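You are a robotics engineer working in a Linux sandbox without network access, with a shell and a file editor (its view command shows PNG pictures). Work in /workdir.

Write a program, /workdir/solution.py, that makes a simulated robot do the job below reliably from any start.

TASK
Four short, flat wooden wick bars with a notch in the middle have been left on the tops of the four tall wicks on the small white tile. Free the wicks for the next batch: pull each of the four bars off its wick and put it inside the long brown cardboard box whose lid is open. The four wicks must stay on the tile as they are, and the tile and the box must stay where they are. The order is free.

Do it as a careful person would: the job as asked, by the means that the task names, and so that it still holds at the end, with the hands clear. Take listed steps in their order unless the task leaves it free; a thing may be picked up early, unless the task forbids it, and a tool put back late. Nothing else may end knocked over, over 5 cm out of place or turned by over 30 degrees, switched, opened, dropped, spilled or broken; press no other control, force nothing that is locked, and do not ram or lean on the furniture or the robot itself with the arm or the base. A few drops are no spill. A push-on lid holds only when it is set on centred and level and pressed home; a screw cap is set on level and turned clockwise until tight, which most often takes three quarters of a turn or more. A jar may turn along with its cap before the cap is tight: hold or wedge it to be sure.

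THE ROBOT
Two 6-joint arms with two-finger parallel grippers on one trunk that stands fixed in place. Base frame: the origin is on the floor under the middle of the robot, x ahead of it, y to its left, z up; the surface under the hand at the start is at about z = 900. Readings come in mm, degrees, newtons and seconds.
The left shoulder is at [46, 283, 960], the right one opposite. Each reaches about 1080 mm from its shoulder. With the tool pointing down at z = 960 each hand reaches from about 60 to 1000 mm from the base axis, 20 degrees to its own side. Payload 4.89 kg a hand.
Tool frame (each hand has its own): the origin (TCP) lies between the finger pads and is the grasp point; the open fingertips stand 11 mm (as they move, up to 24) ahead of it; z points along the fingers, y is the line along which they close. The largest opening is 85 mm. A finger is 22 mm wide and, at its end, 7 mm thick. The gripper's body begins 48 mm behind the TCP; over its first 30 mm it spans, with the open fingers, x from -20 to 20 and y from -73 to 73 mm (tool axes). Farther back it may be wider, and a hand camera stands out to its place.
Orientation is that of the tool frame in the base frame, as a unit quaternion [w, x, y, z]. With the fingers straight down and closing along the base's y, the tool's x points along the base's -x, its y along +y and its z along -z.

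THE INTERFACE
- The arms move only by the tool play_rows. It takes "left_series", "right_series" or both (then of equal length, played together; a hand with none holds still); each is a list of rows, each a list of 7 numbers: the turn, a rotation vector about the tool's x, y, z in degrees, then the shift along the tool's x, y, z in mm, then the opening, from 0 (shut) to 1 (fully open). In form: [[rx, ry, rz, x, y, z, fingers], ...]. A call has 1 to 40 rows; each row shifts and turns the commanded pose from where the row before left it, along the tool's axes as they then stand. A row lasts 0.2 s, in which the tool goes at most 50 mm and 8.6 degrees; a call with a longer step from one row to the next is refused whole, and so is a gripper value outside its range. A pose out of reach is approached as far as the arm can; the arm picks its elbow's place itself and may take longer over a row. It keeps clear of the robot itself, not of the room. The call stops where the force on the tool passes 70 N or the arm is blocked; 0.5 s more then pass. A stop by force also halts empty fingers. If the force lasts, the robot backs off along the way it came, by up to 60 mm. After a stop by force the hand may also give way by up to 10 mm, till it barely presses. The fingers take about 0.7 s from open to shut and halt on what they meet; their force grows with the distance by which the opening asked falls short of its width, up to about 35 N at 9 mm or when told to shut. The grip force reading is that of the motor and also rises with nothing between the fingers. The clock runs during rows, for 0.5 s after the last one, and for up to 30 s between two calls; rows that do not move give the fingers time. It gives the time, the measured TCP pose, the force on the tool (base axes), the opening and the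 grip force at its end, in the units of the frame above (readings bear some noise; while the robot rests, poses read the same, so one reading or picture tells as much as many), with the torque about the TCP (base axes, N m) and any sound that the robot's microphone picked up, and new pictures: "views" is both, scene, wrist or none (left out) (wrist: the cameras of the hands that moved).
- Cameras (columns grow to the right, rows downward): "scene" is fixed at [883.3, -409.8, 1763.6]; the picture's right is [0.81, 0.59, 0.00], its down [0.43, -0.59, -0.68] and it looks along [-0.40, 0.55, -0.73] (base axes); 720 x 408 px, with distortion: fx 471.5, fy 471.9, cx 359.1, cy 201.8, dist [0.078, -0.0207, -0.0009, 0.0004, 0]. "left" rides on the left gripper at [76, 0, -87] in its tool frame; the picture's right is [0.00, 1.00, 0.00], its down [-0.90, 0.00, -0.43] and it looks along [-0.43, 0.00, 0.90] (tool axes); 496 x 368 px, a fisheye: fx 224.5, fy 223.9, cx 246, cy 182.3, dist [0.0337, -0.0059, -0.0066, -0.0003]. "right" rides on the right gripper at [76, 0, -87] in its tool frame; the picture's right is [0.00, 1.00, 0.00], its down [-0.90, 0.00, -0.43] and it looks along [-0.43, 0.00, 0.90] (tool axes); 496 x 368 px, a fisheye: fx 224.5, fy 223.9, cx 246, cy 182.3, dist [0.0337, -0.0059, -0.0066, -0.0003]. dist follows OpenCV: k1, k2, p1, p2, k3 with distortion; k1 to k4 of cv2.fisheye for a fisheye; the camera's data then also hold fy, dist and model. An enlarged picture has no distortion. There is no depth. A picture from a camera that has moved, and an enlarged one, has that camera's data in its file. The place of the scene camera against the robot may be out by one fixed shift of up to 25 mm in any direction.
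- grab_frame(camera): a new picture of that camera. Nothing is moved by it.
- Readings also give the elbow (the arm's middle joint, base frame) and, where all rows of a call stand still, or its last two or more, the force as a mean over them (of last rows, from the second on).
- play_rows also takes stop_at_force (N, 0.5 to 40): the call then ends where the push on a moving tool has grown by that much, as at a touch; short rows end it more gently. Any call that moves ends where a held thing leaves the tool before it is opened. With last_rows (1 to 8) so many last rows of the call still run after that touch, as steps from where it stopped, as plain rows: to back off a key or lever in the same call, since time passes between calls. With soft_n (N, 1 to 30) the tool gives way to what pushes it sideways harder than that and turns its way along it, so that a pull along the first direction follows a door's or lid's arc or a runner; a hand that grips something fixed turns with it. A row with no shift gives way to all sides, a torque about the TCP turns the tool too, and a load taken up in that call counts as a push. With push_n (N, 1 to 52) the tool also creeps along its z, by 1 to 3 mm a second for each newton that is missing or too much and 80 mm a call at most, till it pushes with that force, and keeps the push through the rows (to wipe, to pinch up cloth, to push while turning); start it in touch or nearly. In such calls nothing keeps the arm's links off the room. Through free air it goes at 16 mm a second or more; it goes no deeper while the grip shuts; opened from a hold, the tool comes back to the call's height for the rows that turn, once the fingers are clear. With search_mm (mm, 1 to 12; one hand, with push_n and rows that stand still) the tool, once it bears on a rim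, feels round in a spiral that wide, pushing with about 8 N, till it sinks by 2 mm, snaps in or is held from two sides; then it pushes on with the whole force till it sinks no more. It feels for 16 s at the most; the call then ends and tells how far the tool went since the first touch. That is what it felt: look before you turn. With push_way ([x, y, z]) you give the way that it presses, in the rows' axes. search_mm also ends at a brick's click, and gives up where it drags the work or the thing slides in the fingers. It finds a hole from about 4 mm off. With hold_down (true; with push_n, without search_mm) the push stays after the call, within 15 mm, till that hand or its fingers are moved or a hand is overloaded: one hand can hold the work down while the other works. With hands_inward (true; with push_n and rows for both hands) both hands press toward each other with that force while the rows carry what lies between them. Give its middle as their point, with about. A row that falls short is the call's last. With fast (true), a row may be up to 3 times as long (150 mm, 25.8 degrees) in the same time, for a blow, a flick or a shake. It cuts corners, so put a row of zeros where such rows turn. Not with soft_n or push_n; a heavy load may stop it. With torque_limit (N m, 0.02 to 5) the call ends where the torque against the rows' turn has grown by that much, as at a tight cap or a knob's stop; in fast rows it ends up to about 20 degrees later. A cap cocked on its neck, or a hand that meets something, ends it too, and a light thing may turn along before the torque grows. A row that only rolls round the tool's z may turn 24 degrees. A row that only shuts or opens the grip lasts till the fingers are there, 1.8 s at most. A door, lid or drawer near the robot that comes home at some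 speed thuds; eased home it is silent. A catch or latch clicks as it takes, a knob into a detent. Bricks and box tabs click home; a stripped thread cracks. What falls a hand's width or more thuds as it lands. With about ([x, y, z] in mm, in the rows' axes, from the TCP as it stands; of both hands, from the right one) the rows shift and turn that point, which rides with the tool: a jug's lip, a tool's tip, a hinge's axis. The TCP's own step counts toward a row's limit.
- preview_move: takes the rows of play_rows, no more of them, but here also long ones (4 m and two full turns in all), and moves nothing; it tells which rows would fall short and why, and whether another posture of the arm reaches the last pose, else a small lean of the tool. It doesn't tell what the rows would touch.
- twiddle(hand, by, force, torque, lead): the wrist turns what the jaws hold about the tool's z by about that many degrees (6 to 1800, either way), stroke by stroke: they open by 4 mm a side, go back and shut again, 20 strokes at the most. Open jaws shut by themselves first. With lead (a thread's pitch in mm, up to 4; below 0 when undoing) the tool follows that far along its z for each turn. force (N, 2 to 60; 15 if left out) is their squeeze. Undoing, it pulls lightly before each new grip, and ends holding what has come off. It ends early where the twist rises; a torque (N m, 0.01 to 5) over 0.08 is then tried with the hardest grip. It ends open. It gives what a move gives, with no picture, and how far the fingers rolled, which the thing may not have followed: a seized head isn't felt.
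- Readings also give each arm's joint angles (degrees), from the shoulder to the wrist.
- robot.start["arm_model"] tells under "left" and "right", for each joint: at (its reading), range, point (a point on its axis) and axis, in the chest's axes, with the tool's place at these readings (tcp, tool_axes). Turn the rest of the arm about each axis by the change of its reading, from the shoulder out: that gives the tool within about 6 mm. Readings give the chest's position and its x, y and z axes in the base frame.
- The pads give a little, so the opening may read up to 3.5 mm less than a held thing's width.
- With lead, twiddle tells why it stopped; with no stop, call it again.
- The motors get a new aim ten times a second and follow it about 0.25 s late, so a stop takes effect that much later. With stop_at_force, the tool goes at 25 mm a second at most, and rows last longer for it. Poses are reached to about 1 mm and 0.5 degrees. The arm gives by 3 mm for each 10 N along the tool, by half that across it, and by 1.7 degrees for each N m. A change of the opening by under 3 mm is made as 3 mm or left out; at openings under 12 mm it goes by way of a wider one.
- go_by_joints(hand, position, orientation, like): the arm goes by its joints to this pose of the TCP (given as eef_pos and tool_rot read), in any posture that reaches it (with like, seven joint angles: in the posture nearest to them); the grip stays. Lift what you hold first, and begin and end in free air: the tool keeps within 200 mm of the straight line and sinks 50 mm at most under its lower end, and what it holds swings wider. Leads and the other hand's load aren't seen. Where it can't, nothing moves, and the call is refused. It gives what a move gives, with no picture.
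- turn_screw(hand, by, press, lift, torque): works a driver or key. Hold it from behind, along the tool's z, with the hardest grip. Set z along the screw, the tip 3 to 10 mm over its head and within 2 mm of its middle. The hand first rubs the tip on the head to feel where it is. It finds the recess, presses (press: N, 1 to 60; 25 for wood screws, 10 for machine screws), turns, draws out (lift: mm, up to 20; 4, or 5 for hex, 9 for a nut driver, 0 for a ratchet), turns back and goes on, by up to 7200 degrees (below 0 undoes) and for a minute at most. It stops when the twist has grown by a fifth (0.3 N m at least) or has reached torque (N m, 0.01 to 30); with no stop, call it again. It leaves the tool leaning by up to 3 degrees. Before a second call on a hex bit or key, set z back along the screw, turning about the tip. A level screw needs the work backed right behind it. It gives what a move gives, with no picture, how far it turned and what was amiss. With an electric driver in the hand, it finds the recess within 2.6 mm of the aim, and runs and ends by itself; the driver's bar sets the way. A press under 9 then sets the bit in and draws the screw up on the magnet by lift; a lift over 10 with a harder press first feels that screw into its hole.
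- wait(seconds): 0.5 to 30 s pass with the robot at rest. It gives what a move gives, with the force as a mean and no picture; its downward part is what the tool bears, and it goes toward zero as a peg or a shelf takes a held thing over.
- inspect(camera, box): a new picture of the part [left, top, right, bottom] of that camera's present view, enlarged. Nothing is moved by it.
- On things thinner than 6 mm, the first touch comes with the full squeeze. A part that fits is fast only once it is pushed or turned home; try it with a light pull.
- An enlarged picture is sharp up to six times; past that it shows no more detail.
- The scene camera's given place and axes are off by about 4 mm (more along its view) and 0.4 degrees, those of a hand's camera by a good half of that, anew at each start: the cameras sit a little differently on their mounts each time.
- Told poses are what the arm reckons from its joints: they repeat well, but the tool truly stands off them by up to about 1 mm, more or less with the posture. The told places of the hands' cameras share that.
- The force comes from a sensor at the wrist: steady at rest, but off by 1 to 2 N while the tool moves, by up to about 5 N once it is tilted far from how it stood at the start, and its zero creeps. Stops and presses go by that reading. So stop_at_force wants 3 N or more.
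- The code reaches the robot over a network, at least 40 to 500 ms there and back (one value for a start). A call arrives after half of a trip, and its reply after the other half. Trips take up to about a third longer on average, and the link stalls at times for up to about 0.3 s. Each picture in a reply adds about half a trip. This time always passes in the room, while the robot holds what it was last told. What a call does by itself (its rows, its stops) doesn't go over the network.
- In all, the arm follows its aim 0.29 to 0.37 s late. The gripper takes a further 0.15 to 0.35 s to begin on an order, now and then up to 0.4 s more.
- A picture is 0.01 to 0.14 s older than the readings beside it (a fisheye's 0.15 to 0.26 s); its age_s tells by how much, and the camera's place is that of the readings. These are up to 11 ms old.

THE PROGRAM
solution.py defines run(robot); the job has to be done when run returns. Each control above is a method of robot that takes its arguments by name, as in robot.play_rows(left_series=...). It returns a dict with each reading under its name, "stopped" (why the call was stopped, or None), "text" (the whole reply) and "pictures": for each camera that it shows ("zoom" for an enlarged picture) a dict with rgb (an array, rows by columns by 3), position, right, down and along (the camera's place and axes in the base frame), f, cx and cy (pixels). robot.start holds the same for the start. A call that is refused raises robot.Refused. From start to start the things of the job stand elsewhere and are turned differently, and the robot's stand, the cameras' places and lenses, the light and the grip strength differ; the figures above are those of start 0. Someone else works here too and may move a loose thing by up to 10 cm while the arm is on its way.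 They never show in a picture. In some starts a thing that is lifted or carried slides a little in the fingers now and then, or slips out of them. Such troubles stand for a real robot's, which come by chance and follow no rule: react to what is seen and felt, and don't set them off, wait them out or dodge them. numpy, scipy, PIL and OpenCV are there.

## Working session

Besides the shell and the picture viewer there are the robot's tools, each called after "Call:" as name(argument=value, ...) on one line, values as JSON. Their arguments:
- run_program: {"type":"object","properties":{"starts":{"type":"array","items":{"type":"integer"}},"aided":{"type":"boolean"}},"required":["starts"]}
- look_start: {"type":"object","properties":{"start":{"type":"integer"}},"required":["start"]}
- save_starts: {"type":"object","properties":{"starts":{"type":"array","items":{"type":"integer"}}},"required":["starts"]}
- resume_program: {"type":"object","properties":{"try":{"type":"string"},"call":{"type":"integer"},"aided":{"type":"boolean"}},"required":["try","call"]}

Start 0 reads:
clock: 0.0
left_eef_pos: [507.0, 239.1, 1229.1]
left_tool_rot: [0.0, 0.0, 1.0, 0.0]
left_force: [0.0, 0.0, 0.0]
left_torque: [0.0, 0.0, 0.0]
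left_finger_gap: 85.1
left_gripper_force: 0.0
left_joint angles: [5.9, -2.6, 0.0, 79.9, 77.3, 90.0, 5.9]
left_elbow: [40.0, 415.0, 1384.9]
right_eef_pos: [372.4, -109.0, 1295.7]
right_tool_rot: [0.0, 0.0, 1.0, 0.0]
right_force: [0.0, 0.0, 0.0]
right_torque: [0.0, 0.0, 0.0]
right_finger_gap: 85.1
right_gripper_force: 0.0
right_joint angles: [27.2, -5.5, 0.0, 72.2, 66.8, 90.0, 27.1]
right_elbow: [21.0, -431.9, 1383.0]
chest position: [0.0, -0.1, 959.9]
chest axes: [[1.0, -0.0002, 0.0], [0.0002, 1.0, 0.0], [0.0, 0.0, 1.0]]
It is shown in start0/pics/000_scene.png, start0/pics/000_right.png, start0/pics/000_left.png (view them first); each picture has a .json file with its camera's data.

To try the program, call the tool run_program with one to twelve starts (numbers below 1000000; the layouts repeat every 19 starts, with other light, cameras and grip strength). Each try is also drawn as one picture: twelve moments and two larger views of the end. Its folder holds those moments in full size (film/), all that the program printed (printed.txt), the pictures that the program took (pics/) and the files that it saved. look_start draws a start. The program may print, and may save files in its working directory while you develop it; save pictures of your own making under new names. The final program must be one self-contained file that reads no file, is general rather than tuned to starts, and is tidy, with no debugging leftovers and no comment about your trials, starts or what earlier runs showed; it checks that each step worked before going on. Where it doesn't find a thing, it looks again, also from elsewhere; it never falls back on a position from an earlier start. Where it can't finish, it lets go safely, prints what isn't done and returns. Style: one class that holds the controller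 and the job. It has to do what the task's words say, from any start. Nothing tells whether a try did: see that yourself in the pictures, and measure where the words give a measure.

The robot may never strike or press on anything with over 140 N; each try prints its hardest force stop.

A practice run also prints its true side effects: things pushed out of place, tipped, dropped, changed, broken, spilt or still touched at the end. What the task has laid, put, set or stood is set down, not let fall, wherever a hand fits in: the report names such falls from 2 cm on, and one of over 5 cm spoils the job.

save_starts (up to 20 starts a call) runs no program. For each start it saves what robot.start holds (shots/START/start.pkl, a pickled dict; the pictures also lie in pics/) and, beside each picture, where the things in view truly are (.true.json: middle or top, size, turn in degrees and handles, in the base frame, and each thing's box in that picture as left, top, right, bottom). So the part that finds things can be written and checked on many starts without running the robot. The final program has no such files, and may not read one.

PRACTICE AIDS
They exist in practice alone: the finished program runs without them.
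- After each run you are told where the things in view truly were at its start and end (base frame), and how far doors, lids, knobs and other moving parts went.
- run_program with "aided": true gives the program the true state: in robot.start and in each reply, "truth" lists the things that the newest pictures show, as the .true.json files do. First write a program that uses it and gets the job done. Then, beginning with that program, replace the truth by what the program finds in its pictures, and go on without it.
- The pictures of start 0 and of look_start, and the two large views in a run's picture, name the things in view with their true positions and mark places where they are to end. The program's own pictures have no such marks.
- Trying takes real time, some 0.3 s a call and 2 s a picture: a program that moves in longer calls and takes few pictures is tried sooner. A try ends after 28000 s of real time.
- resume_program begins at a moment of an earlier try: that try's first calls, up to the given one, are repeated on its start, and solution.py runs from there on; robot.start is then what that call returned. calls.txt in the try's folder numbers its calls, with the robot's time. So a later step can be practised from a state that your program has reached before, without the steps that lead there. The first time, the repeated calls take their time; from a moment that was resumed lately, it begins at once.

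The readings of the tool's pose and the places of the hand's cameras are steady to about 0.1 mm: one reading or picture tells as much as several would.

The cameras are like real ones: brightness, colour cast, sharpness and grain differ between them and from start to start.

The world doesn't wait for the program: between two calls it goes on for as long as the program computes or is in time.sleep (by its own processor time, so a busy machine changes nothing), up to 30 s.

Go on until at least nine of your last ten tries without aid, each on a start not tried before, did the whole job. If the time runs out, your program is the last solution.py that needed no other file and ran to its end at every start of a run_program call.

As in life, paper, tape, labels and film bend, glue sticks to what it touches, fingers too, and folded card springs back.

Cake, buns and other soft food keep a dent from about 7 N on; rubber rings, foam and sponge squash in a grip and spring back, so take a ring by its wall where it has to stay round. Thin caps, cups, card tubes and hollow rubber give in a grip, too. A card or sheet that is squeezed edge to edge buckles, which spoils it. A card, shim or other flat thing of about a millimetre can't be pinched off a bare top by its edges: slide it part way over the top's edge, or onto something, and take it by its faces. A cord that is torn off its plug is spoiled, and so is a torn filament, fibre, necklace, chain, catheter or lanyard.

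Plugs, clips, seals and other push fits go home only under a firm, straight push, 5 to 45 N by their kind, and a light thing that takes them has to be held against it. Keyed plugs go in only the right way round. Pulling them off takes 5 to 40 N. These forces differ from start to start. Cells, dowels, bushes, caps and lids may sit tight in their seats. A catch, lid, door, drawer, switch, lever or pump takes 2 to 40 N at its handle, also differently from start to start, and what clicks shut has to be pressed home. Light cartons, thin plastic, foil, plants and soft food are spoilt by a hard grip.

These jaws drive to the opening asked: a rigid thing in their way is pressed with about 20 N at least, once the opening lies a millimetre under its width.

```bash
cd /workdir; ls -laR . | head -50; cat start0/pics/*.json; nproc; python3 -V
```

```text
.:
total 16
drwxr-xr-x  4 agent agent 4096 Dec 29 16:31 .
drwxr-xr-x 22 root  root  4096 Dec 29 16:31 ..
drwxr-xr-x  2 agent agent 4096 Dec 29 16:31 pics
drwxr-xr-x  3 agent agent 4096 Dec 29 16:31 start0

./pics:
total 8
drwxr-xr-x 2 agent agent 4096 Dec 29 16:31 .
drwxr-xr-x 4 agent agent 4096 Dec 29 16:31 ..

./start0:
total 12
drwxr-xr-x 3 agent agent 4096 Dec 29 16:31 .
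drwxr-xr-x 4 agent agent 4096 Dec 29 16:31 ..
drwxr-xr-x 2 agent agent 4096 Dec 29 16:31 pics

./start0/pics:
total 1052
drwxr-xr-x 2 agent agent   4096 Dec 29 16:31 .
drwxr-xr-x 3 agent agent   4096 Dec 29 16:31 ..
-rw-r--r-- 1 agent agent    269 Jan  1  1970 000_left.json
-rw-r--r-- 1 agent agent 288872 Jan  1  1970 000_left.png
-rw-r--r-- 1 agent agent    273 Jan  1  1970 000_right.json
-rw-r--r-- 1 agent agent 275245 Jan  1  1970 000_right.png
-rw-r--r-- 1 agent agent    274 Jan  1  1970 000_scene.json
-rw-r--r-- 1 agent agent 486068 Jan  1  1970 000_scene.png
{"position": [432.1, 239.5, 1316.5], "right": [-0.0003, 1.0, -0.0006], "down": [0.9028, 0.0006, 0.43], "along": [0.43, -0.0004, -0.9028], "f": 224.5, "cx": 246.0, "cy": 182.3, "fy": 223.9, "dist": [0.0337, -0.0059, -0.0066, -0.0003], "model": "fisheye", "age_s": 0.216}{"position": [295.0, -108.6, 1383.4], "right": [-0.001, 1.0, -0.0006], "down": [0.9027, 0.0013, 0.4303], "along": [0.4303, -0.0001, -0.9027], "f": 224.5, "cx": 246.0, "cy": 182.3, "fy": 223.9, "dist": [0.0337, -0.0059, -0.0066, -0.0003], "model": "fisheye", "age_s": 0.218}{"position": [883.3, -409.8, 1763.6], "right": [0.8073, 0.5902, 0.0], "down": [0.4334, -0.5929, -0.6787], "along": [-0.4006, 0.5479, -0.7344], "f": 471.5, "cx": 359.1, "cy": 201.8, "fy": 471.9, "dist": [0.078, -0.0207, -0.0009, 0.0004, 0], "model": "radial", "age_s": 0.104}2
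Python 3.13.15
```

View /workdir/start0/pics/000_scene.png

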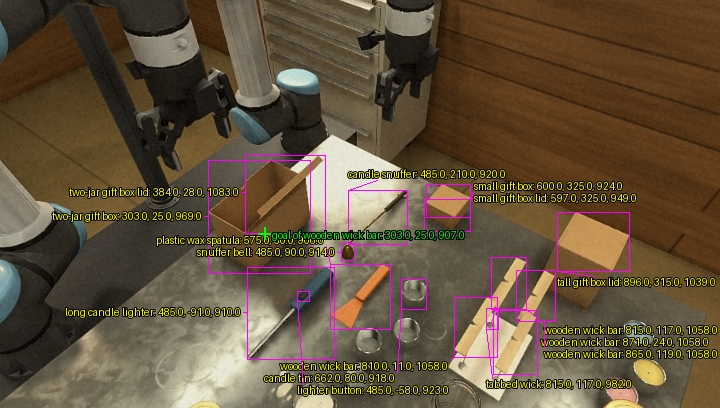

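View /workdir/start0/pics/000_right.png

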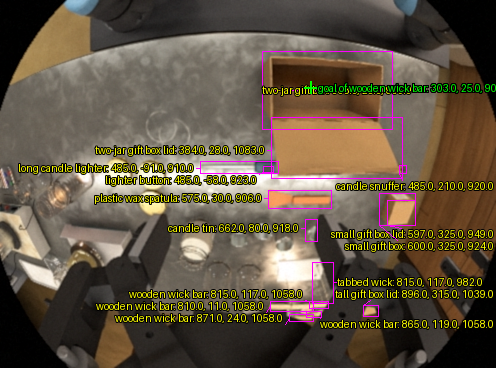

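View /workdir/start0/pics/000_left.png

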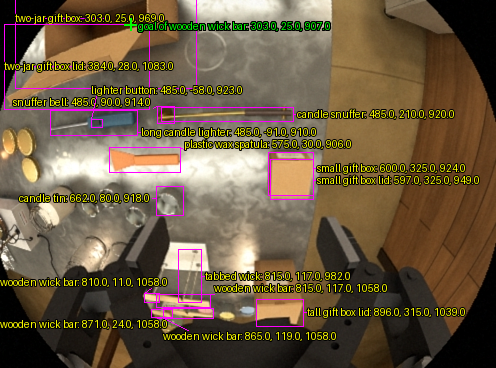

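Call:
save_starts(starts=[0,1,2,3,4,5,6,7,8,9,10,11,12,13,14,15,16,17,18])

```text
shots/0: start.pkl, pics/000_scene.true.json, pics/000_right.true.json, pics/000_left.true.json
shots/1: start.pkl, pics/000_scene.true.json, pics/000_right.true.json, pics/000_left.true.json
shots/2: start.pkl, pics/000_scene.true.json, pics/000_right.true.json, pics/000_left.true.json
shots/3: start.pkl, pics/000_scene.true.json, pics/000_right.true.json, pics/000_left.true.json
shots/4: start.pkl, pics/000_scene.true.json, pics/000_right.true.json, pics/000_left.true.json
shots/5: start.pkl, pics/000_scene.true.json, pics/000_right.true.json, pics/000_left.true.json
shots/6: start.pkl, pics/000_scene.true.json, pics/000_right.true.json, pics/000_left.true.json
shots/7: start.pkl, pics/000_scene.true.json, pics/000_right.true.json, pics/000_left.true.json
shots/8: start.pkl, pics/000_scene.true.json, pics/000_right.true.json, pics/000_left.true.json
shots/9: start.pkl, pics/000_scene.true.json, pics/000_right.true.json, pics/000_left.true.json
shots/10: start.pkl, pics/000_scene.true.json, pics/000_right.true.json, pics/000_left.true.json
shots/11: start.pkl, pics/000_scene.true.json, pics/000_right.true.json, pics/000_left.true.json
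shots/12: start.pkl, pics/000_scene.true.json, pics/000_right.true.json, pics/000_left.true.json
shots/13: start.pkl, pics/000_scene.true.json, pics/000_right.true.json, pics/000_left.true.json
shots/14: start.pkl, pics/000_scene.true.json, pics/000_right.true.json, pics/000_left.true.json
shots/15: start.pkl, pics/000_scene.true.json, pics/000_right.true.json, pics/000_left.true.json
shots/16: start.pkl, pics/000_scene.true.json, pics/000_right.true.json, pics/000_left.true.json
shots/17: start.pkl, pics/000_scene.true.json, pics/000_right.true.json, pics/000_left.true.json
shots/18: start.pkl, pics/000_scene.true.json, pics/000_right.true.json, pics/000_left.true.json
```

```bash
cd /workdir; ls shots/0 shots/0/pics; cat shots/0/pics/000_scene.true.json; echo; python3 -c "
import pickle,numpy as np
s=pickle.load(open('shots/0/start.pkl','rb'))
for k,v in s.items():
    if k=='pictures':
        for c,p in v.items(): print(c,{a:(b if a!='rgb' else b.shape) for a,b in p.items()})
    else: print(k,repr(v))
"; python3 -c "import cv2,scipy;print(cv2.__version__,scipy.__version__)"; pip list 2>/dev/null; free -g
```

```text
shots/0:
pics
start.pkl

shots/0/pics:
000_left.json
000_left.png
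000_left.true.json
000_right.json
000_right.png
000_right.true.json
000_scene.json
000_scene.png
000_scene.true.json
{"time_s": 0.0, "things": [{"name": "wooden wick bar", "centre": [810.0, 11.0, 1058.0], "size": [110.0, 18.0, 3.0], "yaw": -90.0, "tilt": 5, "foot_top_z": [1052.0, 1064.0], "box": [454, 297, 497, 357]}, {"name": "two-jar gift box", "centre": [303.0, 25.0, 969.0], "size": [190.0, 100.0, 138.0], "yaw": -88.0, "tilt": 0, "foot_top_z": [900.0, 1038.0], "box": [208, 160, 310, 273]}, {"name": "wooden wick bar", "centre": [871.0, 24.0, 1058.0], "size": [110.0, 18.0, 3.0], "yaw": -90.0, "tilt": 7, "foot_top_z": [1051.0, 1065.0], "box": [493, 310, 537, 374]}, {"name": "wooden wick bar", "centre": [815.0, 117.0, 1058.0], "size": [110.0, 18.0, 3.0], "yaw": -90.0, "tilt": 4, "foot_top_z": [1053.0, 1064.0], "box": [491, 257, 526, 309]}, {"name": "wooden wick bar", "centre": [865.0, 119.0, 1058.0], "size": [110.0, 18.0, 3.0], "yaw": -90.0, "tilt": 5, "foot_top_z": [1052.0, 1064.0], "box": [516, 270, 555, 321]}, {"name": "two-jar gift box lid", "centre": [384.0, 28.0, 1083.0], "handles": [[410.0, 30.0, 1120.0]], "moves": "turns", "axis": [-0.04, 1.0, 0.0], "pivot": [353.0, 27.0, 1039.0], "now": 125.0, "shut_open": [0.0, 125.0], "box": [245, 155, 325, 233]}, {"name": "small gift box lid", "centre": [597.0, 325.0, 949.0], "handles": [[564.0, 325.0, 949.0]], "moves": "turns", "axis": [0.0, 1.0, 0.0], "pivot": [638.0, 325.0, 949.0], "now": -0.0, "shut_open": [0.0, 125.0], "box": [426, 184, 470, 217]}, {"name": "candle snuffer", "centre": [485.0, 210.0, 920.0], "size": [232.0, 22.0, 38.0], "yaw": -90.0, "tilt": 0, "foot_top_z": [900.0, 939.0], "box": [348, 190, 407, 244]}, {"name": "small gift box", "centre": [600.0, 325.0, 924.0], "size": [75.0, 75.0, 48.0], "yaw": -90.0, "tilt":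 0, "foot_top_z": [900.0, 948.0], "box": [424, 199, 470, 231]}, {"name": "snuffer bell", "centre": [485.0, 90.0, 914.0], "moves": "turns", "axis": [1.0, 0.0, 0.0], "pivot": [485.0, 90.0, 936.0], "now": 0.2, "shut_open": [0.0, 85.0], "box": [341, 243, 354, 260]}, {"name": "plastic wax spatula", "centre": [575.0, 30.0, 906.0], "size": [160.0, 52.0, 12.0], "yaw": -90.0, "tilt": 0, "foot_top_z": [900.0, 912.0], "box": [330, 264, 390, 329]}, {"name": "candle tin", "centre": [662.0, 80.0, 918.0], "size": [49.0, 49.0, 36.0], "yaw": -90.0, "tilt": 0, "foot_top_z": [900.0, 936.0], "box": [401, 279, 426, 309]}, {"name": "lighter button", "centre": [485.0, -58.0, 923.0], "moves": "slides", "axis": [0.0, 0.0, -1.0], "now": -0.0, "shut_open": [0.0, 4.0], "box": [297, 291, 309, 301]}, {"name": "long candle lighter", "centre": [485.0, -91.0, 910.0], "size": [238.0, 28.0, 20.0], "yaw": -90.0, "tilt": 0, "foot_top_z": [900.0, 920.0], "box": [247, 267, 334, 359]}, {"name": "tabbed wick", "centre": [815.0, 117.0, 982.0], "size": [15.0, 15.0, 150.0], "yaw": -90.0, "tilt": 0, "foot_top_z": [907.0, 1057.0], "box": [486, 308, 498, 329]}, {"name": "tall gift box lid", "centre": [896.0, 315.0, 1039.0], "handles": [[851.0, 315.0, 1039.0]], "moves": "turns", "axis": [0.0, 1.0, 0.0], "pivot": [950.0, 315.0, 1039.0], "now": -0.0, "shut_open": [0.0, 125.0], "box": [557, 212, 629, 271]}]}
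stopped None
text 'clock: 0.0\nleft_eef_pos: [507.0, 239.1, 1229.1]\nleft_tool_rot: [0.0, 0.0, 1.0, 0.0]\nleft_force: [0.0, 0.0, 0.0]\nleft_torque: [0.0, 0.0, 0.0]\nleft_finger_gap: 85.1\nleft_gripper_force: 0.0\nleft_joint angles: [5.9, -2.6, 0.0, 79.9, 77.3, 90.0, 5.9]\nleft_elbow: [40.0, 415.0, 1384.9]\nright_eef_pos: [372.4, -109.0, 1295.7]\nright_tool_rot: [0.0, 0.0, 1.0, 0.0]\nright_force: [0.0, 0.0, 0.0]\nright_torque: [0.0, 0.0, 0.0]\nright_finger_gap: 85.1\nright_gripper_force: 0.0\nright_joint angles: [27.2, -5.5, 0.0, 72.2, 66.8, 90.0, 27.1]\nright_elbow: [21.0, -431.9, 1383.0]\nchest position: [0.0, -0.1, 959.9]\nchest axes: [[1.0, -0.0002, 0.0], [0.0002, 1.0, 0.0], [0.0, 0.0, 1.0]]'
clock 0.0
left_eef_pos [507.0, 239.1, 1229.1]
left_tool_rot [0.0, 0.0, 1.0, 0.0]
left_force [0.0, 0.0, 0.0]
left_torque [0.0, 0.0, 0.0]
left_finger_gap 85.1
left_gripper_force 0.0
left_joint angles [5.9, -2.6, 0.0, 79.9, 77.3, 90.0, 5.9]
left_elbow [40.0, 415.0, 1384.9]
right_eef_pos [372.4, -109.0, 1295.7]
right_tool_rot [0.0, 0.0, 1.0, 0.0]
right_force [0.0, 0.0, 0.0]
right_torque [0.0, 0.0, 0.0]
right_finger_gap 85.1
right_gripper_force 0.0
right_joint angles [27.2, -5.5, 0.0, 72.2, 66.8, 90.0, 27.1]
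right_elbow [21.0, -431.9, 1383.0]
chest position [0.0, -0.1, 959.9]
chest axes [[1.0, -0.0002, 0.0], [0.0002, 1.0, 0.0], [0.0, 0.0, 1.0]]
scene {'position': array([ 883.3, -409.8, 1763.6]), 'right': array([0.8073, 0.5902, 0.    ]), 'down': array([ 0.4334, -0.5929, -0.6787]), 'along': array([-0.4006,  0.5479, -0.7344]), 'f': 471.5, 'cx': 359.1, 'cy': 201.8, 'fy': 471.9, 'dist': array([ 0.078 , -0.0207, -0.0009,  0.0004,  0.    ]), 'model': 'radial', 'age_s': 0.104, 'rgb': (408, 720, 3)}
right {'position': array([ 295. , -108.6, 1383.4]), 'right': array([-1.e-03,  1.e+00, -6.e-04]), 'down': array([0.9027, 0.0013, 0.4303]), 'along': array([ 4.303e-01, -1.000e-04, -9.027e-01]), 'f': 224.5, 'cx': 246.0, 'cy': 182.3, 'fy': 223.9, 'dist': array([ 0.0337, -0.0059, -0.0066, -0.0003]), 'model': 'fisheye', 'age_s': 0.218, 'rgb': (368, 496, 3)}
left {'position': array([ 432.1,  239.5, 1316.5]), 'right': array([-3.e-04,  1.e+00, -6.e-04]), 'down': array([9.028e-01, 6.000e-04, 4.300e-01]), 'along': array([ 4.300e-01, -4.000e-04, -9.028e-01]), 'f': 224.5, 'cx': 246.0, 'cy': 182.3, 'fy': 223.9, 'dist': array([ 0.0337, -0.0059, -0.0066, -0.0003]), 'model': 'fisheye', 'age_s': 0.216, 'rgb': (368, 496, 3)}
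arm_model {'left': {'at': [5.87, -2.6, 0.0, 79.86, 77.27, 89.99, 5.85], 'range': [[-170.0, 170.0], [-95.0, 112.0], [0.0, 0.0], [2.0, 164.0], [-66.0, 273.0], [-170.0, 170.0], [-175.0, 175.0]], 'point': [[60.0, 420.0, 0.0], [45.9, 282.7, 0.0], [45.9, 282.7, 0.0], [40.1, 415.0, 424.6], [420.5, 375.9, 511.0], [407.5, 249.6, 511.0], [507.0, 239.3, 411.0]], 'axis': [[0.0, 0.0, -1.0], [0.1022, 0.9948, 0.0], [0.0, 0.0, 0.0], [0.1022, 0.9948, 0.0], [-0.1022, -0.9948, 0.0], [0.9948, -0.1022, 0.0002], [-0.0002, 0.0001, 1.0]], 'slides': [False, False, False, False, False, False, False], 'tcp': [507.0, 239.3, 269.0], 'tool_axes': [[-1.0, 0.0003, -0.0002], [0.0003, 1.0, -0.0001], [0.0002, -0.0001, -1.0]]}, 'right': {'at': [27.18, -5.46, 0.0, 72.24, 66.82, 90.01, 27.15], 'range': [[-170.0, 170.0], [-95.0, 112.0], [0.0, 0.0], [2.0, 164.0], [-66.0, 273.0], [-170.0, 170.0], [-175.0, 175.0]], 'point': [[60.0, -420.0, 0.0], [-3.0, -297.2, 0.0], [-3.0, -297.2, 0.0], [20.8, -432.2, 423.1], [341.3, -267.7, 577.6], [283.3, -154.7, 577.6], [372.3, -109.0, 477.7]], 'axis': [[0.0, 0.0, 1.0], [-0.4568, 0.8896, 0.0], [0.0, 0.0, 0.0], [-0.4568, 0.8896, 0.0], [0.4568, -0.8896, 0.0], [-0.8896, -0.4568, -0.0007], [0.0007, 0.0001, -1.0]], 'slides': [False, False, False, False, False, False, False], 'tcp': [372.4, -109.0, 335.6], 'tool_axes': [[-1.0, -0.0005, -0.0007], [-0.0005, 1.0, 0.0001], [0.0007, 0.0001, -1.0]]}}
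4.12.0 1.16.1
               total        used        free      shared  buff/cache   available
Mem:               3           0           3           0           0           3
Swap:              0           0           0
```

```bash
cd /workdir; cat > tab.py <<'E'
import json,pickle,sys
for i in range(19):
    s=pickle.load(open(f'shots/{i}/start.pkl','rb'))
    print('---',i,'L',s['left_eef_pos'],'R',s['right_eef_pos'],'chest',s['chest position'],'cam',s['pictures']['scene']['position'], s['pictures']['scene']['rgb'].shape, s['pictures']['left']['rgb'].shape,s['pictures']['left']['model'], s['left_tool_rot'],s['right_tool_rot'])
    seen={}
    for c in ['scene','left','right']:
        for t in json.load(open(f'shots/{i}/pics/000_{c}.true.json'))['things']:
            seen.setdefault((t['name'],tuple(t['centre'])),[t,[]])[1].append(c[0])
    for k,(t,c) in sorted(seen.items()):
        if any(w in k[0] for w in ['wick','two-jar','tile']):
            print('  ',k[0],t['centre'],t.get('size'),t.get('yaw'),t.get('tilt'),t.get('foot_top_z'),t.get('pivot',''),t.get('now',''),''.join(c))
E
python3 tab.py
python3 -c "
from PIL import Image
for k in range(0,19,6):
    im=Image.new('RGB',(1440,408*3))
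    for j,i in enumerate(range(k,min(19,k+6))):
        im.paste(Image.open(f'shots/{i}/pics/000_scene.png'),(720*(j%2),408*(j//2)))
    im.save(f'pics/sc{k}.png')
"
```

```text
--- 0 L [507.0, 239.1, 1229.1] R [372.4, -109.0, 1295.7] chest [0.0, -0.1, 959.9] cam [ 883.3 -409.8 1763.6] (408, 720, 3) (368, 496, 3) fisheye [0.0, 0.0, 1.0, 0.0] [0.0, 0.0, 1.0, 0.0]
   tabbed wick [815.0, 117.0, 982.0] [15.0, 15.0, 150.0] -90.0 0 [907.0, 1057.0]   slr
   two-jar gift box [303.0, 25.0, 969.0] [190.0, 100.0, 138.0] -88.0 0 [900.0, 1038.0]   slr
   two-jar gift box lid [384.0, 28.0, 1083.0] None None None None [353.0, 27.0, 1039.0] 125.0 slr
   wooden wick bar [810.0, 11.0, 1058.0] [110.0, 18.0, 3.0] -90.0 5 [1052.0, 1064.0]   slr
   wooden wick bar [815.0, 117.0, 1058.0] [110.0, 18.0, 3.0] -90.0 4 [1053.0, 1064.0]   slr
   wooden wick bar [865.0, 119.0, 1058.0] [110.0, 18.0, 3.0] -90.0 5 [1052.0, 1064.0]   slr
   wooden wick bar [871.0, 24.0, 1058.0] [110.0, 18.0, 3.0] -90.0 7 [1051.0, 1065.0]   slr
--- 1 L [497.6, 258.5, 1229.1] R [359.7, -146.5, 1306.4] chest [-0.1, -0.0, 959.9] cam [1097.6   81.1 1776.6] (408, 720, 3) (368, 496, 3) fisheye [0.0, 0.0, 1.0, 0.0] [-0.001, -0.002, 1.0, -0.002]
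   tabbed wick [815.0, 67.0, 982.0] [15.0, 15.0, 150.0] -90.0 0 [907.0, 1057.0]   slr
   two-jar gift box [333.0, -61.0, 969.0] [190.0, 100.0, 138.0] -156.0 0 [900.0, 1038.0]   slr
   two-jar gift box lid [366.0, -134.0, 1083.0] None None None None [354.0, -107.0, 1039.0] 125.0 slr
   wooden wick bar [810.0, -39.0, 1058.0] [110.0, 18.0, 3.0] -90.0 5 [1052.0, 1064.0]   slr
   wooden wick bar [815.0, 67.0, 1058.0] [110.0, 18.0, 3.0] -90.0 4 [1053.0, 1064.0]   slr
   wooden wick bar [865.0, 69.0, 1058.0] [110.0, 18.0, 3.0] -90.0 5 [1052.0, 1064.0]   slr
   wooden wick bar [871.0, -26.0, 1058.0] [110.0, 18.0, 3.0] -90.0 7 [1051.0, 1065.0]   slr
--- 2 L [352.7, 161.3, 1337.1] R [495.4, -261.8, 1228.9] chest [0.1, 0.0, 960.1] cam [1073.   112.9 1805.5] (408, 720, 3) (368, 496, 3) fisheye [0.001, 0.0, 1.0, 0.0] [0.001, 0.0, 1.0, 0.0]
   two-jar gift box [371.0, -59.0, 969.0] [190.0, 100.0, 138.0] 153.0 0 [900.0, 1038.0]   slr
   two-jar gift box lid [335.0, -131.0, 1083.0] None None None None [349.0, -104.0, 1039.0] 125.0 slr
   wooden wick bar [860.0, -39.0, 1058.0] [110.0, 18.0, 3.0] -90.0 5 [1052.0, 1064.0]   slr
   wooden wick bar [865.0, 67.0, 1058.0] [110.0, 18.0, 3.0] -90.0 4 [1053.0, 1064.0]   slr
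   wooden wick bar [915.0, 69.0, 1058.0] [110.0, 18.0, 3.0] -90.0 5 [1052.0, 1064.0]   slr
   wooden wick bar [921.0, -26.0, 1058.0] [110.0, 18.0, 3.0] -90.0 7 [1051.0, 1065.0]   slr
--- 3 L [441.2, 174.6, 1229.3] R [495.1, -263.9, 1229.0] chest [0.0, 0.2, 960.1] cam [ 900.9 -754.3 1603.7] (408, 720, 3) (368, 496, 3) fisheye [0.0, 0.0, 1.0, 0.0] [0.001, 0.003, 1.0, 0.001]
   two-jar gift box [458.0, -225.0, 969.0] [190.0, 100.0, 138.0] -69.0 0 [900.0, 1038.0]   slr
   two-jar gift box lid [533.0, -196.0, 1083.0] None None None None [505.0, -207.0, 1039.0] 125.0 slr
   wooden wick bar [910.0, -39.0, 1058.0] [110.0, 18.0, 3.0] -90.0 5 [1052.0, 1064.0]   slr
   wooden wick bar [915.0, 67.0, 1058.0] [110.0, 18.0, 3.0] -90.0 4 [1053.0, 1064.0]   slr
   wooden wick bar [965.0, 69.0, 1058.0] [110.0, 18.0, 3.0] -90.0 5 [1052.0, 1064.0]   slr
   wooden wick bar [971.0, -26.0, 1058.0] [110.0, 18.0, 3.0] -90.0 7 [1051.0, 1065.0]   slr
--- 4 L [339.6, 187.8, 1305.8] R [359.7, -144.9, 1328.4] chest [0.0, 0.1, 959.9] cam [ 677.1  664.5 1688.7] (408, 720, 3) (368, 496, 3) fisheye [0.001, 0.002, 1.0, -0.002] [0.0, 0.0, 1.0, 0.002]
   two-jar gift box [370.0, -100.0, 969.0] [190.0, 100.0, 138.0] 79.0 0 [900.0, 1038.0]   slr
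   two-jar gift box lid [291.0, -85.0, 1083.0] None None None None [321.0, -91.0, 1039.0] 125.0 slr
   wooden wick bar [810.0, 61.0, 1058.0] [110.0, 18.0, 3.0] -90.0 5 [1052.0, 1064.0]   slr
   wooden wick bar [815.0, 167.0, 1058.0] [110.0, 18.0, 3.0] -90.0 4 [1053.0, 1064.0]   slr
   wooden wick bar [865.0, 169.0, 1058.0] [110.0, 18.0, 3.0] -90.0 5 [1052.0, 1064.0]   slr
   wooden wick bar [871.0, 74.0, 1058.0] [110.0, 18.0, 3.0] -90.0 7 [1051.0, 1065.0]   slr
--- 5 L [423.5, 367.0, 1281.9] R [456.2, -130.1, 1228.8] chest [0.1, -0.1, 959.8] cam [ 875.2  449.7 1843. ] (408, 720, 3) (368, 496, 3) fisheye [0.001, 0.001, 1.0, 0.001] [0.0, 0.001, 1.0, 0.0]
   two-jar gift box [289.0, 73.0, 969.0] [190.0, 100.0, 138.0] 176.0 0 [900.0, 1038.0]   slr
   two-jar gift box lid [284.0, -7.0, 1083.0] None None None None [286.0, 23.0, 1039.0] 124.8 slr
   wooden wick bar [810.0, 111.0, 1058.0] [110.0, 18.0, 3.0] -90.0 5 [1052.0, 1064.0]   slr
   wooden wick bar [815.0, 217.0, 1058.0] [110.0, 18.0, 3.0] -90.0 4 [1053.0, 1064.0]   slr
   wooden wick bar [865.0, 219.0, 1058.0] [110.0, 18.0, 3.0] -90.0 5 [1052.0, 1064.0]   slr
   wooden wick bar [871.0, 124.0, 1058.0] [110.0, 18.0, 3.0] -90.0 7 [1051.0, 1065.0]   slr
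--- 6 L [356.2, 153.6, 1302.0] R [452.0, -142.4, 1228.8] chest [0.0, 0.1, 959.9] cam [1120.1  134.5 1817.4] (408, 720, 3) (368, 496, 3) fisheye [0.0, 0.0, 1.0, 0.0] [0.0, 0.0, 1.0, 0.0]
   two-jar gift box [421.0, 34.0, 969.0] [190.0, 100.0, 138.0] 138.0 0 [900.0, 1038.0]   slr
   two-jar gift box lid [367.0, -26.0, 1083.0] None None None None [387.0, -3.0, 1039.0] 125.0 slr
   wooden wick bar [910.0, 11.0, 1058.0] [110.0, 18.0, 3.0] -90.0 5 [1052.0, 1064.0]   slr
   wooden wick bar [915.0, 117.0, 1058.0] [110.0, 18.0, 3.0] -90.0 4 [1053.0, 1064.0]   slr
   wooden wick bar [965.0, 119.0, 1058.0] [110.0, 18.0, 3.0] -90.0 5 [1052.0, 1064.0]   slr
   wooden wick bar [971.0, 24.0, 1058.0] [110.0, 18.0, 3.0] -90.0 7 [1051.0, 1065.0]   slr
--- 7 L [363.7, 134.0, 1270.8] R [375.5, -98.6, 1285.2] chest [0.1, -0.0, 960.0] cam [ 731.7 -661.5 1679.6] (408, 720, 3) (368, 496, 3) fisheye [0.0, -0.002, 1.0, -0.001] [-0.001, 0.0, 1.0, 0.0]
   two-jar gift box [363.0, -84.0, 969.0] [190.0, 100.0, 138.0] -173.0 0 [900.0, 1038.0]   slr
   two-jar gift box lid [373.0, -164.0, 1083.0] None None None None [369.0, -134.0, 1039.0] 125.0 slr
   wooden wick bar [860.0, 11.0, 1058.0] [110.0, 18.0, 3.0] -90.0 5 [1052.0, 1064.0]   slr
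   wooden wick bar [865.0, 117.0, 1058.0] [110.0, 18.0, 3.0] -90.0 4 [1053.0, 1064.0]   slr
   wooden wick bar [915.0, 119.0, 1058.0] [110.0, 18.0, 3.0] -90.0 5 [1052.0, 1064.0]   slr
   wooden wick bar [921.0, 24.0, 1058.0] [110.0, 18.0, 3.0] -90.0 7 [1051.0, 1065.0]   slr
--- 8 L [479.8, 288.3, 1229.2] R [369.7, -117.6, 1283.2] chest [-0.1, 0.0, 959.9] cam [ 940.7  517.  1790. ] (408, 720, 3) (368, 496, 3) fisheye [0.0, 0.001, 1.0, 0.001] [0.0, 0.0, 1.0, 0.003]
   tabbed wick [815.0, 167.0, 982.0] [15.0, 15.0, 150.0] -90.0 0 [907.0, 1057.0]   slr
   two-jar gift box [321.0, -110.0, 969.0] [190.0, 100.0, 138.0] 180.0 0 [900.0, 1038.0]   slr
   two-jar gift box lid [321.0, -191.0, 1083.0] None None None None [321.0, -160.0, 1039.0] 125.0 slr
   wooden wick bar [810.0, 61.0, 1058.0] [110.0, 18.0, 3.0] -90.0 5 [1052.0, 1064.0]   slr
   wooden wick bar [815.0, 167.0, 1058.0] [110.0, 18.0, 3.0] -90.0 4 [1053.0, 1064.0]   slr
   wooden wick bar [865.0, 169.0, 1058.0] [110.0, 18.0, 3.0] -90.0 5 [1052.0, 1064.0]   slr
   wooden wick bar [871.0, 74.0, 1058.0] [110.0, 18.0, 3.0] -90.0 7 [1051.0, 1065.0]   slr
--- 9 L [395.3, 261.3, 1300.4] R [383.8, -58.0, 1259.9] chest [-0.0, -0.1, 960.1] cam [ 814.3  635.5 1744. ] (408, 720, 3) (368, 496, 3) fisheye [0.001, -0.001, 1.0, 0.0] [0.0, 0.0, 1.0, 0.0]
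   two-jar gift box [328.0, -66.0, 969.0] [190.0, 100.0, 138.0] -148.0 0 [900.0, 1038.0]   slr
   two-jar gift box lid [371.0, -134.0, 1083.0] None None None None [354.0, -108.0, 1039.0] 125.0 slr
   wooden wick bar [810.0, 111.0, 1058.0] [110.0, 18.0, 3.0] -90.0 5 [1052.0, 1064.0]   slr
   wooden wick bar [815.0, 217.0, 1058.0] [110.0, 18.0, 3.0] -90.0 4 [1053.0, 1064.0]   slr
   wooden wick bar [865.0, 219.0, 1058.0] [110.0, 18.0, 3.0] -90.0 5 [1052.0, 1064.0]   slr
   wooden wick bar [871.0, 124.0, 1058.0] [110.0, 18.0, 3.0] -90.0 7 [1051.0, 1065.0]   slr
--- 10 L [475.6, 297.4, 1255.2] R [370.1, -116.3, 1283.3] chest [-0.0, -0.1, 960.1] cam [ 984.9  214.6 1848.9] (408, 720, 3) (368, 496, 3) fisheye [0.002, 0.002, 1.0, -0.001] [0.0, 0.0, 1.0, 0.0]
   two-jar gift box [337.0, 51.0, 969.0] [190.0, 100.0, 138.0] 139.0 0 [900.0, 1038.0]   slr
   two-jar gift box lid [285.0, -10.0, 1083.0] None None None None [305.0, 13.0, 1039.0] 125.0 slr
   wooden wick bar [810.0, 61.0, 1058.0] [110.0, 18.0, 3.0] -90.0 5 [1052.0, 1064.0]   slr
   wooden wick bar [815.0, 167.0, 1058.0] [110.0, 18.0, 3.0] -90.0 4 [1053.0, 1064.0]   slr
   wooden wick bar [865.0, 169.0, 1058.0] [110.0, 18.0, 3.0] -90.0 5 [1052.0, 1064.0]   slr
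   wooden wick bar [871.0, 74.0, 1058.0] [110.0, 18.0, 3.0] -90.0 7 [1051.0, 1065.0]   slr
--- 11 L [448.7, 336.1, 1271.5] R [386.3, -35.0, 1229.3] chest [0.2, -0.0, 960.1] cam [1097.   -50.7 1812.8] (408, 720, 3) (368, 496, 3) fisheye [0.0, 0.001, 1.0, 0.0] [0.001, 0.0, 1.0, 0.001]
   two-jar gift box [487.0, 120.0, 969.0] [190.0, 100.0, 138.0] 87.0 0 [900.0, 1038.0]   slr
   two-jar gift box lid [407.0, 124.0, 1083.0] None None None None [437.0, 122.0, 1039.0] 125.0 slr
   wooden wick bar [910.0, 161.0, 1058.0] [110.0, 18.0, 3.0] -90.0 5 [1052.0, 1064.0]   slr
   wooden wick bar [915.0, 267.0, 1058.0] [110.0, 18.0, 3.0] -90.0 4 [1053.0, 1064.0]   slr
   wooden wick bar [965.0, 269.0, 1058.0] [110.0, 18.0, 3.0] -90.0 5 [1052.0, 1064.0]   slr
   wooden wick bar [971.0, 174.0, 1058.0] [110.0, 18.0, 3.0] -90.0 7 [1051.0, 1065.0]   slr
--- 12 L [418.1, 223.6, 1260.5] R [378.1, -85.6, 1228.7] chest [-0.2, 0.0, 959.9] cam [1086.3 -409.9 1648.9] (408, 720, 3) (368, 496, 3) fisheye [-0.001, 0.001, 1.0, -0.001] [0.0, 0.0, 1.0, 0.0]
   two-jar gift box [399.0, -46.0, 969.0] [190.0, 100.0, 138.0] 66.0 0 [900.0, 1038.0]   slr
   two-jar gift box lid [325.0, -14.0, 1083.0] None None None None [353.0, -26.0, 1039.0] 125.0 slr
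   wooden wick bar [860.0, 111.0, 1058.0] [110.0, 18.0, 3.0] -90.0 5 [1052.0, 1064.0]   slr
   wooden wick bar [865.0, 217.0, 1058.0] [110.0, 18.0, 3.0] -90.0 4 [1053.0, 1064.0]   slr
   wooden wick bar [915.0, 219.0, 1058.0] [110.0, 18.0, 3.0] -90.0 5 [1052.0, 1064.0]   slr
   wooden wick bar [921.0, 124.0, 1058.0] [110.0, 18.0, 3.0] -90.0 7 [1051.0, 1065.0]   slr
--- 13 L [500.3, 252.1, 1229.2] R [443.8, -165.7, 1229.1] chest [-0.2, -0.0, 960.0] cam [1053.4 -259.9 1729. ] (408, 720, 3) (368, 496, 3) fisheye [0.0, 0.0, 1.0, 0.001] [0.001, 0.0, 1.0, 0.0]
   two-jar gift box [329.0, -23.0, 969.0] [190.0, 100.0, 138.0] -78.0 0 [900.0, 1038.0]   slr
   two-jar gift box lid [408.0, -6.0, 1083.0] None None None None [378.0, -12.0, 1039.0] 125.0 slr
   wooden wick bar [810.0, -39.0, 1058.0] [110.0, 18.0, 3.0] -90.0 5 [1052.0, 1064.0]   slr
   wooden wick bar [815.0, 67.0, 1058.0] [110.0, 18.0, 3.0] -90.0 4 [1053.0, 1064.0]   slr
   wooden wick bar [865.0, 69.0, 1058.0] [110.0, 18.0, 3.0] -90.0 5 [1052.0, 1064.0]   slr
   wooden wick bar [871.0, -26.0, 1058.0] [110.0, 18.0, 3.0] -90.0 7 [1051.0, 1065.0]   slr
--- 14 L [428.0, 361.8, 1293.3] R [384.4, -51.0, 1228.4] chest [-0.1, 0.1, 960.0] cam [ 932.  -433.5 1767.1] (408, 720, 3) (368, 496, 3) fisheye [0.0, 0.0, 1.0, 0.0] [0.0, 0.0, 1.0, 0.0]
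   two-jar gift box [321.0, -97.0, 969.0] [190.0, 100.0, 138.0] -93.0 0 [900.0, 1038.0]   slr
   two-jar gift box lid [401.0, -102.0, 1083.0] None None None None [371.0, -100.0, 1039.0] 125.0 slr
   wooden wick bar [810.0, 161.0, 1058.0] [110.0, 18.0, 3.0] -90.0 5 [1052.0, 1064.0]   slr
   wooden wick bar [815.0, 267.0, 1058.0] [110.0, 18.0, 3.0] -90.0 4 [1053.0, 1064.0]   slr
   wooden wick bar [865.0, 269.0, 1058.0] [110.0, 18.0, 3.0] -90.0 5 [1052.0, 1064.0]   slr
   wooden wick bar [871.0, 174.0, 1058.0] [110.0, 18.0, 3.0] -90.0 7 [1051.0, 1065.0]   slr
--- 15 L [423.3, 214.3, 1262.6] R [377.2, -90.4, 1228.4] chest [0.0, -0.1, 960.2] cam [1014.1  342.7 1797.7] (408, 720, 3) (368, 496, 3) fisheye [0.0, 0.0, 1.0, 0.0] [0.0, 0.0, 1.0, 0.0]
   two-jar gift box [360.0, -44.0, 969.0] [190.0, 100.0, 138.0] 51.0 0 [900.0, 1038.0]   slr
   two-jar gift box lid [297.0, 6.0, 1083.0] None None None None [321.0, -13.0, 1039.0] 125.0 slr
   wooden wick bar [810.0, 111.0, 1058.0] [110.0, 18.0, 3.0] -90.0 5 [1052.0, 1064.0]   slr
   wooden wick bar [815.0, 217.0, 1058.0] [110.0, 18.0, 3.0] -90.0 4 [1053.0, 1064.0]   slr
   wooden wick bar [865.0, 219.0, 1058.0] [110.0, 18.0, 3.0] -90.0 5 [1052.0, 1064.0]   slr
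   wooden wick bar [871.0, 124.0, 1058.0] [110.0, 18.0, 3.0] -90.0 7 [1051.0, 1065.0]   slr
--- 16 L [331.5, 201.2, 1303.3] R [370.2, -116.4, 1276.9] chest [0.1, 0.0, 960.1] cam [ 936.3  594.2 2141. ] (408, 720, 3) (368, 496, 3) fisheye [0.001, 0.001, 1.0, -0.001] [0.0, 0.0, 1.0, 0.0]
   two-jar gift box [358.0, -5.0, 969.0] [190.0, 100.0, 138.0] -119.0 0 [900.0, 1038.0]   slr
   two-jar gift box lid [429.0, -44.0, 1083.0] None None None None [402.0, -29.0, 1039.0] 125.0 slr
   wooden wick bar [810.0, 61.0, 1058.0] [110.0, 18.0, 3.0] -90.0 5 [1052.0, 1064.0]   slr
   wooden wick bar [815.0, 167.0, 1058.0] [110.0, 18.0, 3.0] -90.0 4 [1053.0, 1064.0]   slr
   wooden wick bar [865.0, 169.0, 1058.0] [110.0, 18.0, 3.0] -90.0 5 [1052.0, 1064.0]   slr
   wooden wick bar [871.0, 74.0, 1058.0] [110.0, 18.0, 3.0] -90.0 7 [1051.0, 1065.0]   slr
--- 17 L [411.4, 236.9, 1294.3] R [376.2, -93.1, 1228.7] chest [0.0, -0.1, 960.0] cam [1204.7   79.4 1776.1] (408, 720, 3) (368, 496, 3) fisheye [0.002, 0.0, 1.0, 0.0] [0.0, 0.0, 1.0, 0.0]
   two-jar gift box [408.0, -91.0, 969.0] [190.0, 100.0, 138.0] 118.0 0 [900.0, 1038.0]   slr
   two-jar gift box lid [337.0, -129.0, 1083.0] None None None None [364.0, -115.0, 1039.0] 125.0 slr
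   wooden wick bar [910.0, 61.0, 1058.0] [110.0, 18.0, 3.0] -90.0 5 [1052.0, 1064.0]   slr
   wooden wick bar [915.0, 167.0, 1058.0] [110.0, 18.0, 3.0] -90.0 4 [1053.0, 1064.0]   slr
   wooden wick bar [965.0, 169.0, 1058.0] [110.0, 18.0, 3.0] -90.0 5 [1052.0, 1064.0]   slr
   wooden wick bar [971.0, 74.0, 1058.0] [110.0, 18.0, 3.0] -90.0 7 [1051.0, 1065.0]   slr
--- 18 L [339.3, 187.4, 1321.2] R [382.7, -65.1, 1228.6] chest [0.1, -0.1, 960.1] cam [ 916.7 -248.2 1868.6] (408, 720, 3) (368, 496, 3) fisheye [0.0, 0.0, 1.0, 0.0] [0.0, 0.0, 1.0, 0.0]
   two-jar gift box [382.0, 2.0, 969.0] [190.0, 100.0, 138.0] -174.0 0 [900.0, 1038.0]   slr
   two-jar gift box lid [391.0, -78.0, 1083.0] None None None None [387.0, -48.0, 1039.0] 125.0 slr
   wooden wick bar [860.0, 111.0, 1058.0] [110.0, 18.0, 3.0] -90.0 5 [1052.0, 1064.0]   slr
   wooden wick bar [865.0, 217.0, 1058.0] [110.0, 18.0, 3.0] -90.0 4 [1053.0, 1064.0]   slr
   wooden wick bar [915.0, 219.0, 1058.0] [110.0, 18.0, 3.0] -90.0 5 [1052.0, 1064.0]   slr
   wooden wick bar [921.0, 124.0, 1058.0] [110.0, 18.0, 3.0] -90.0 7 [1051.0, 1065.0]   slr
```

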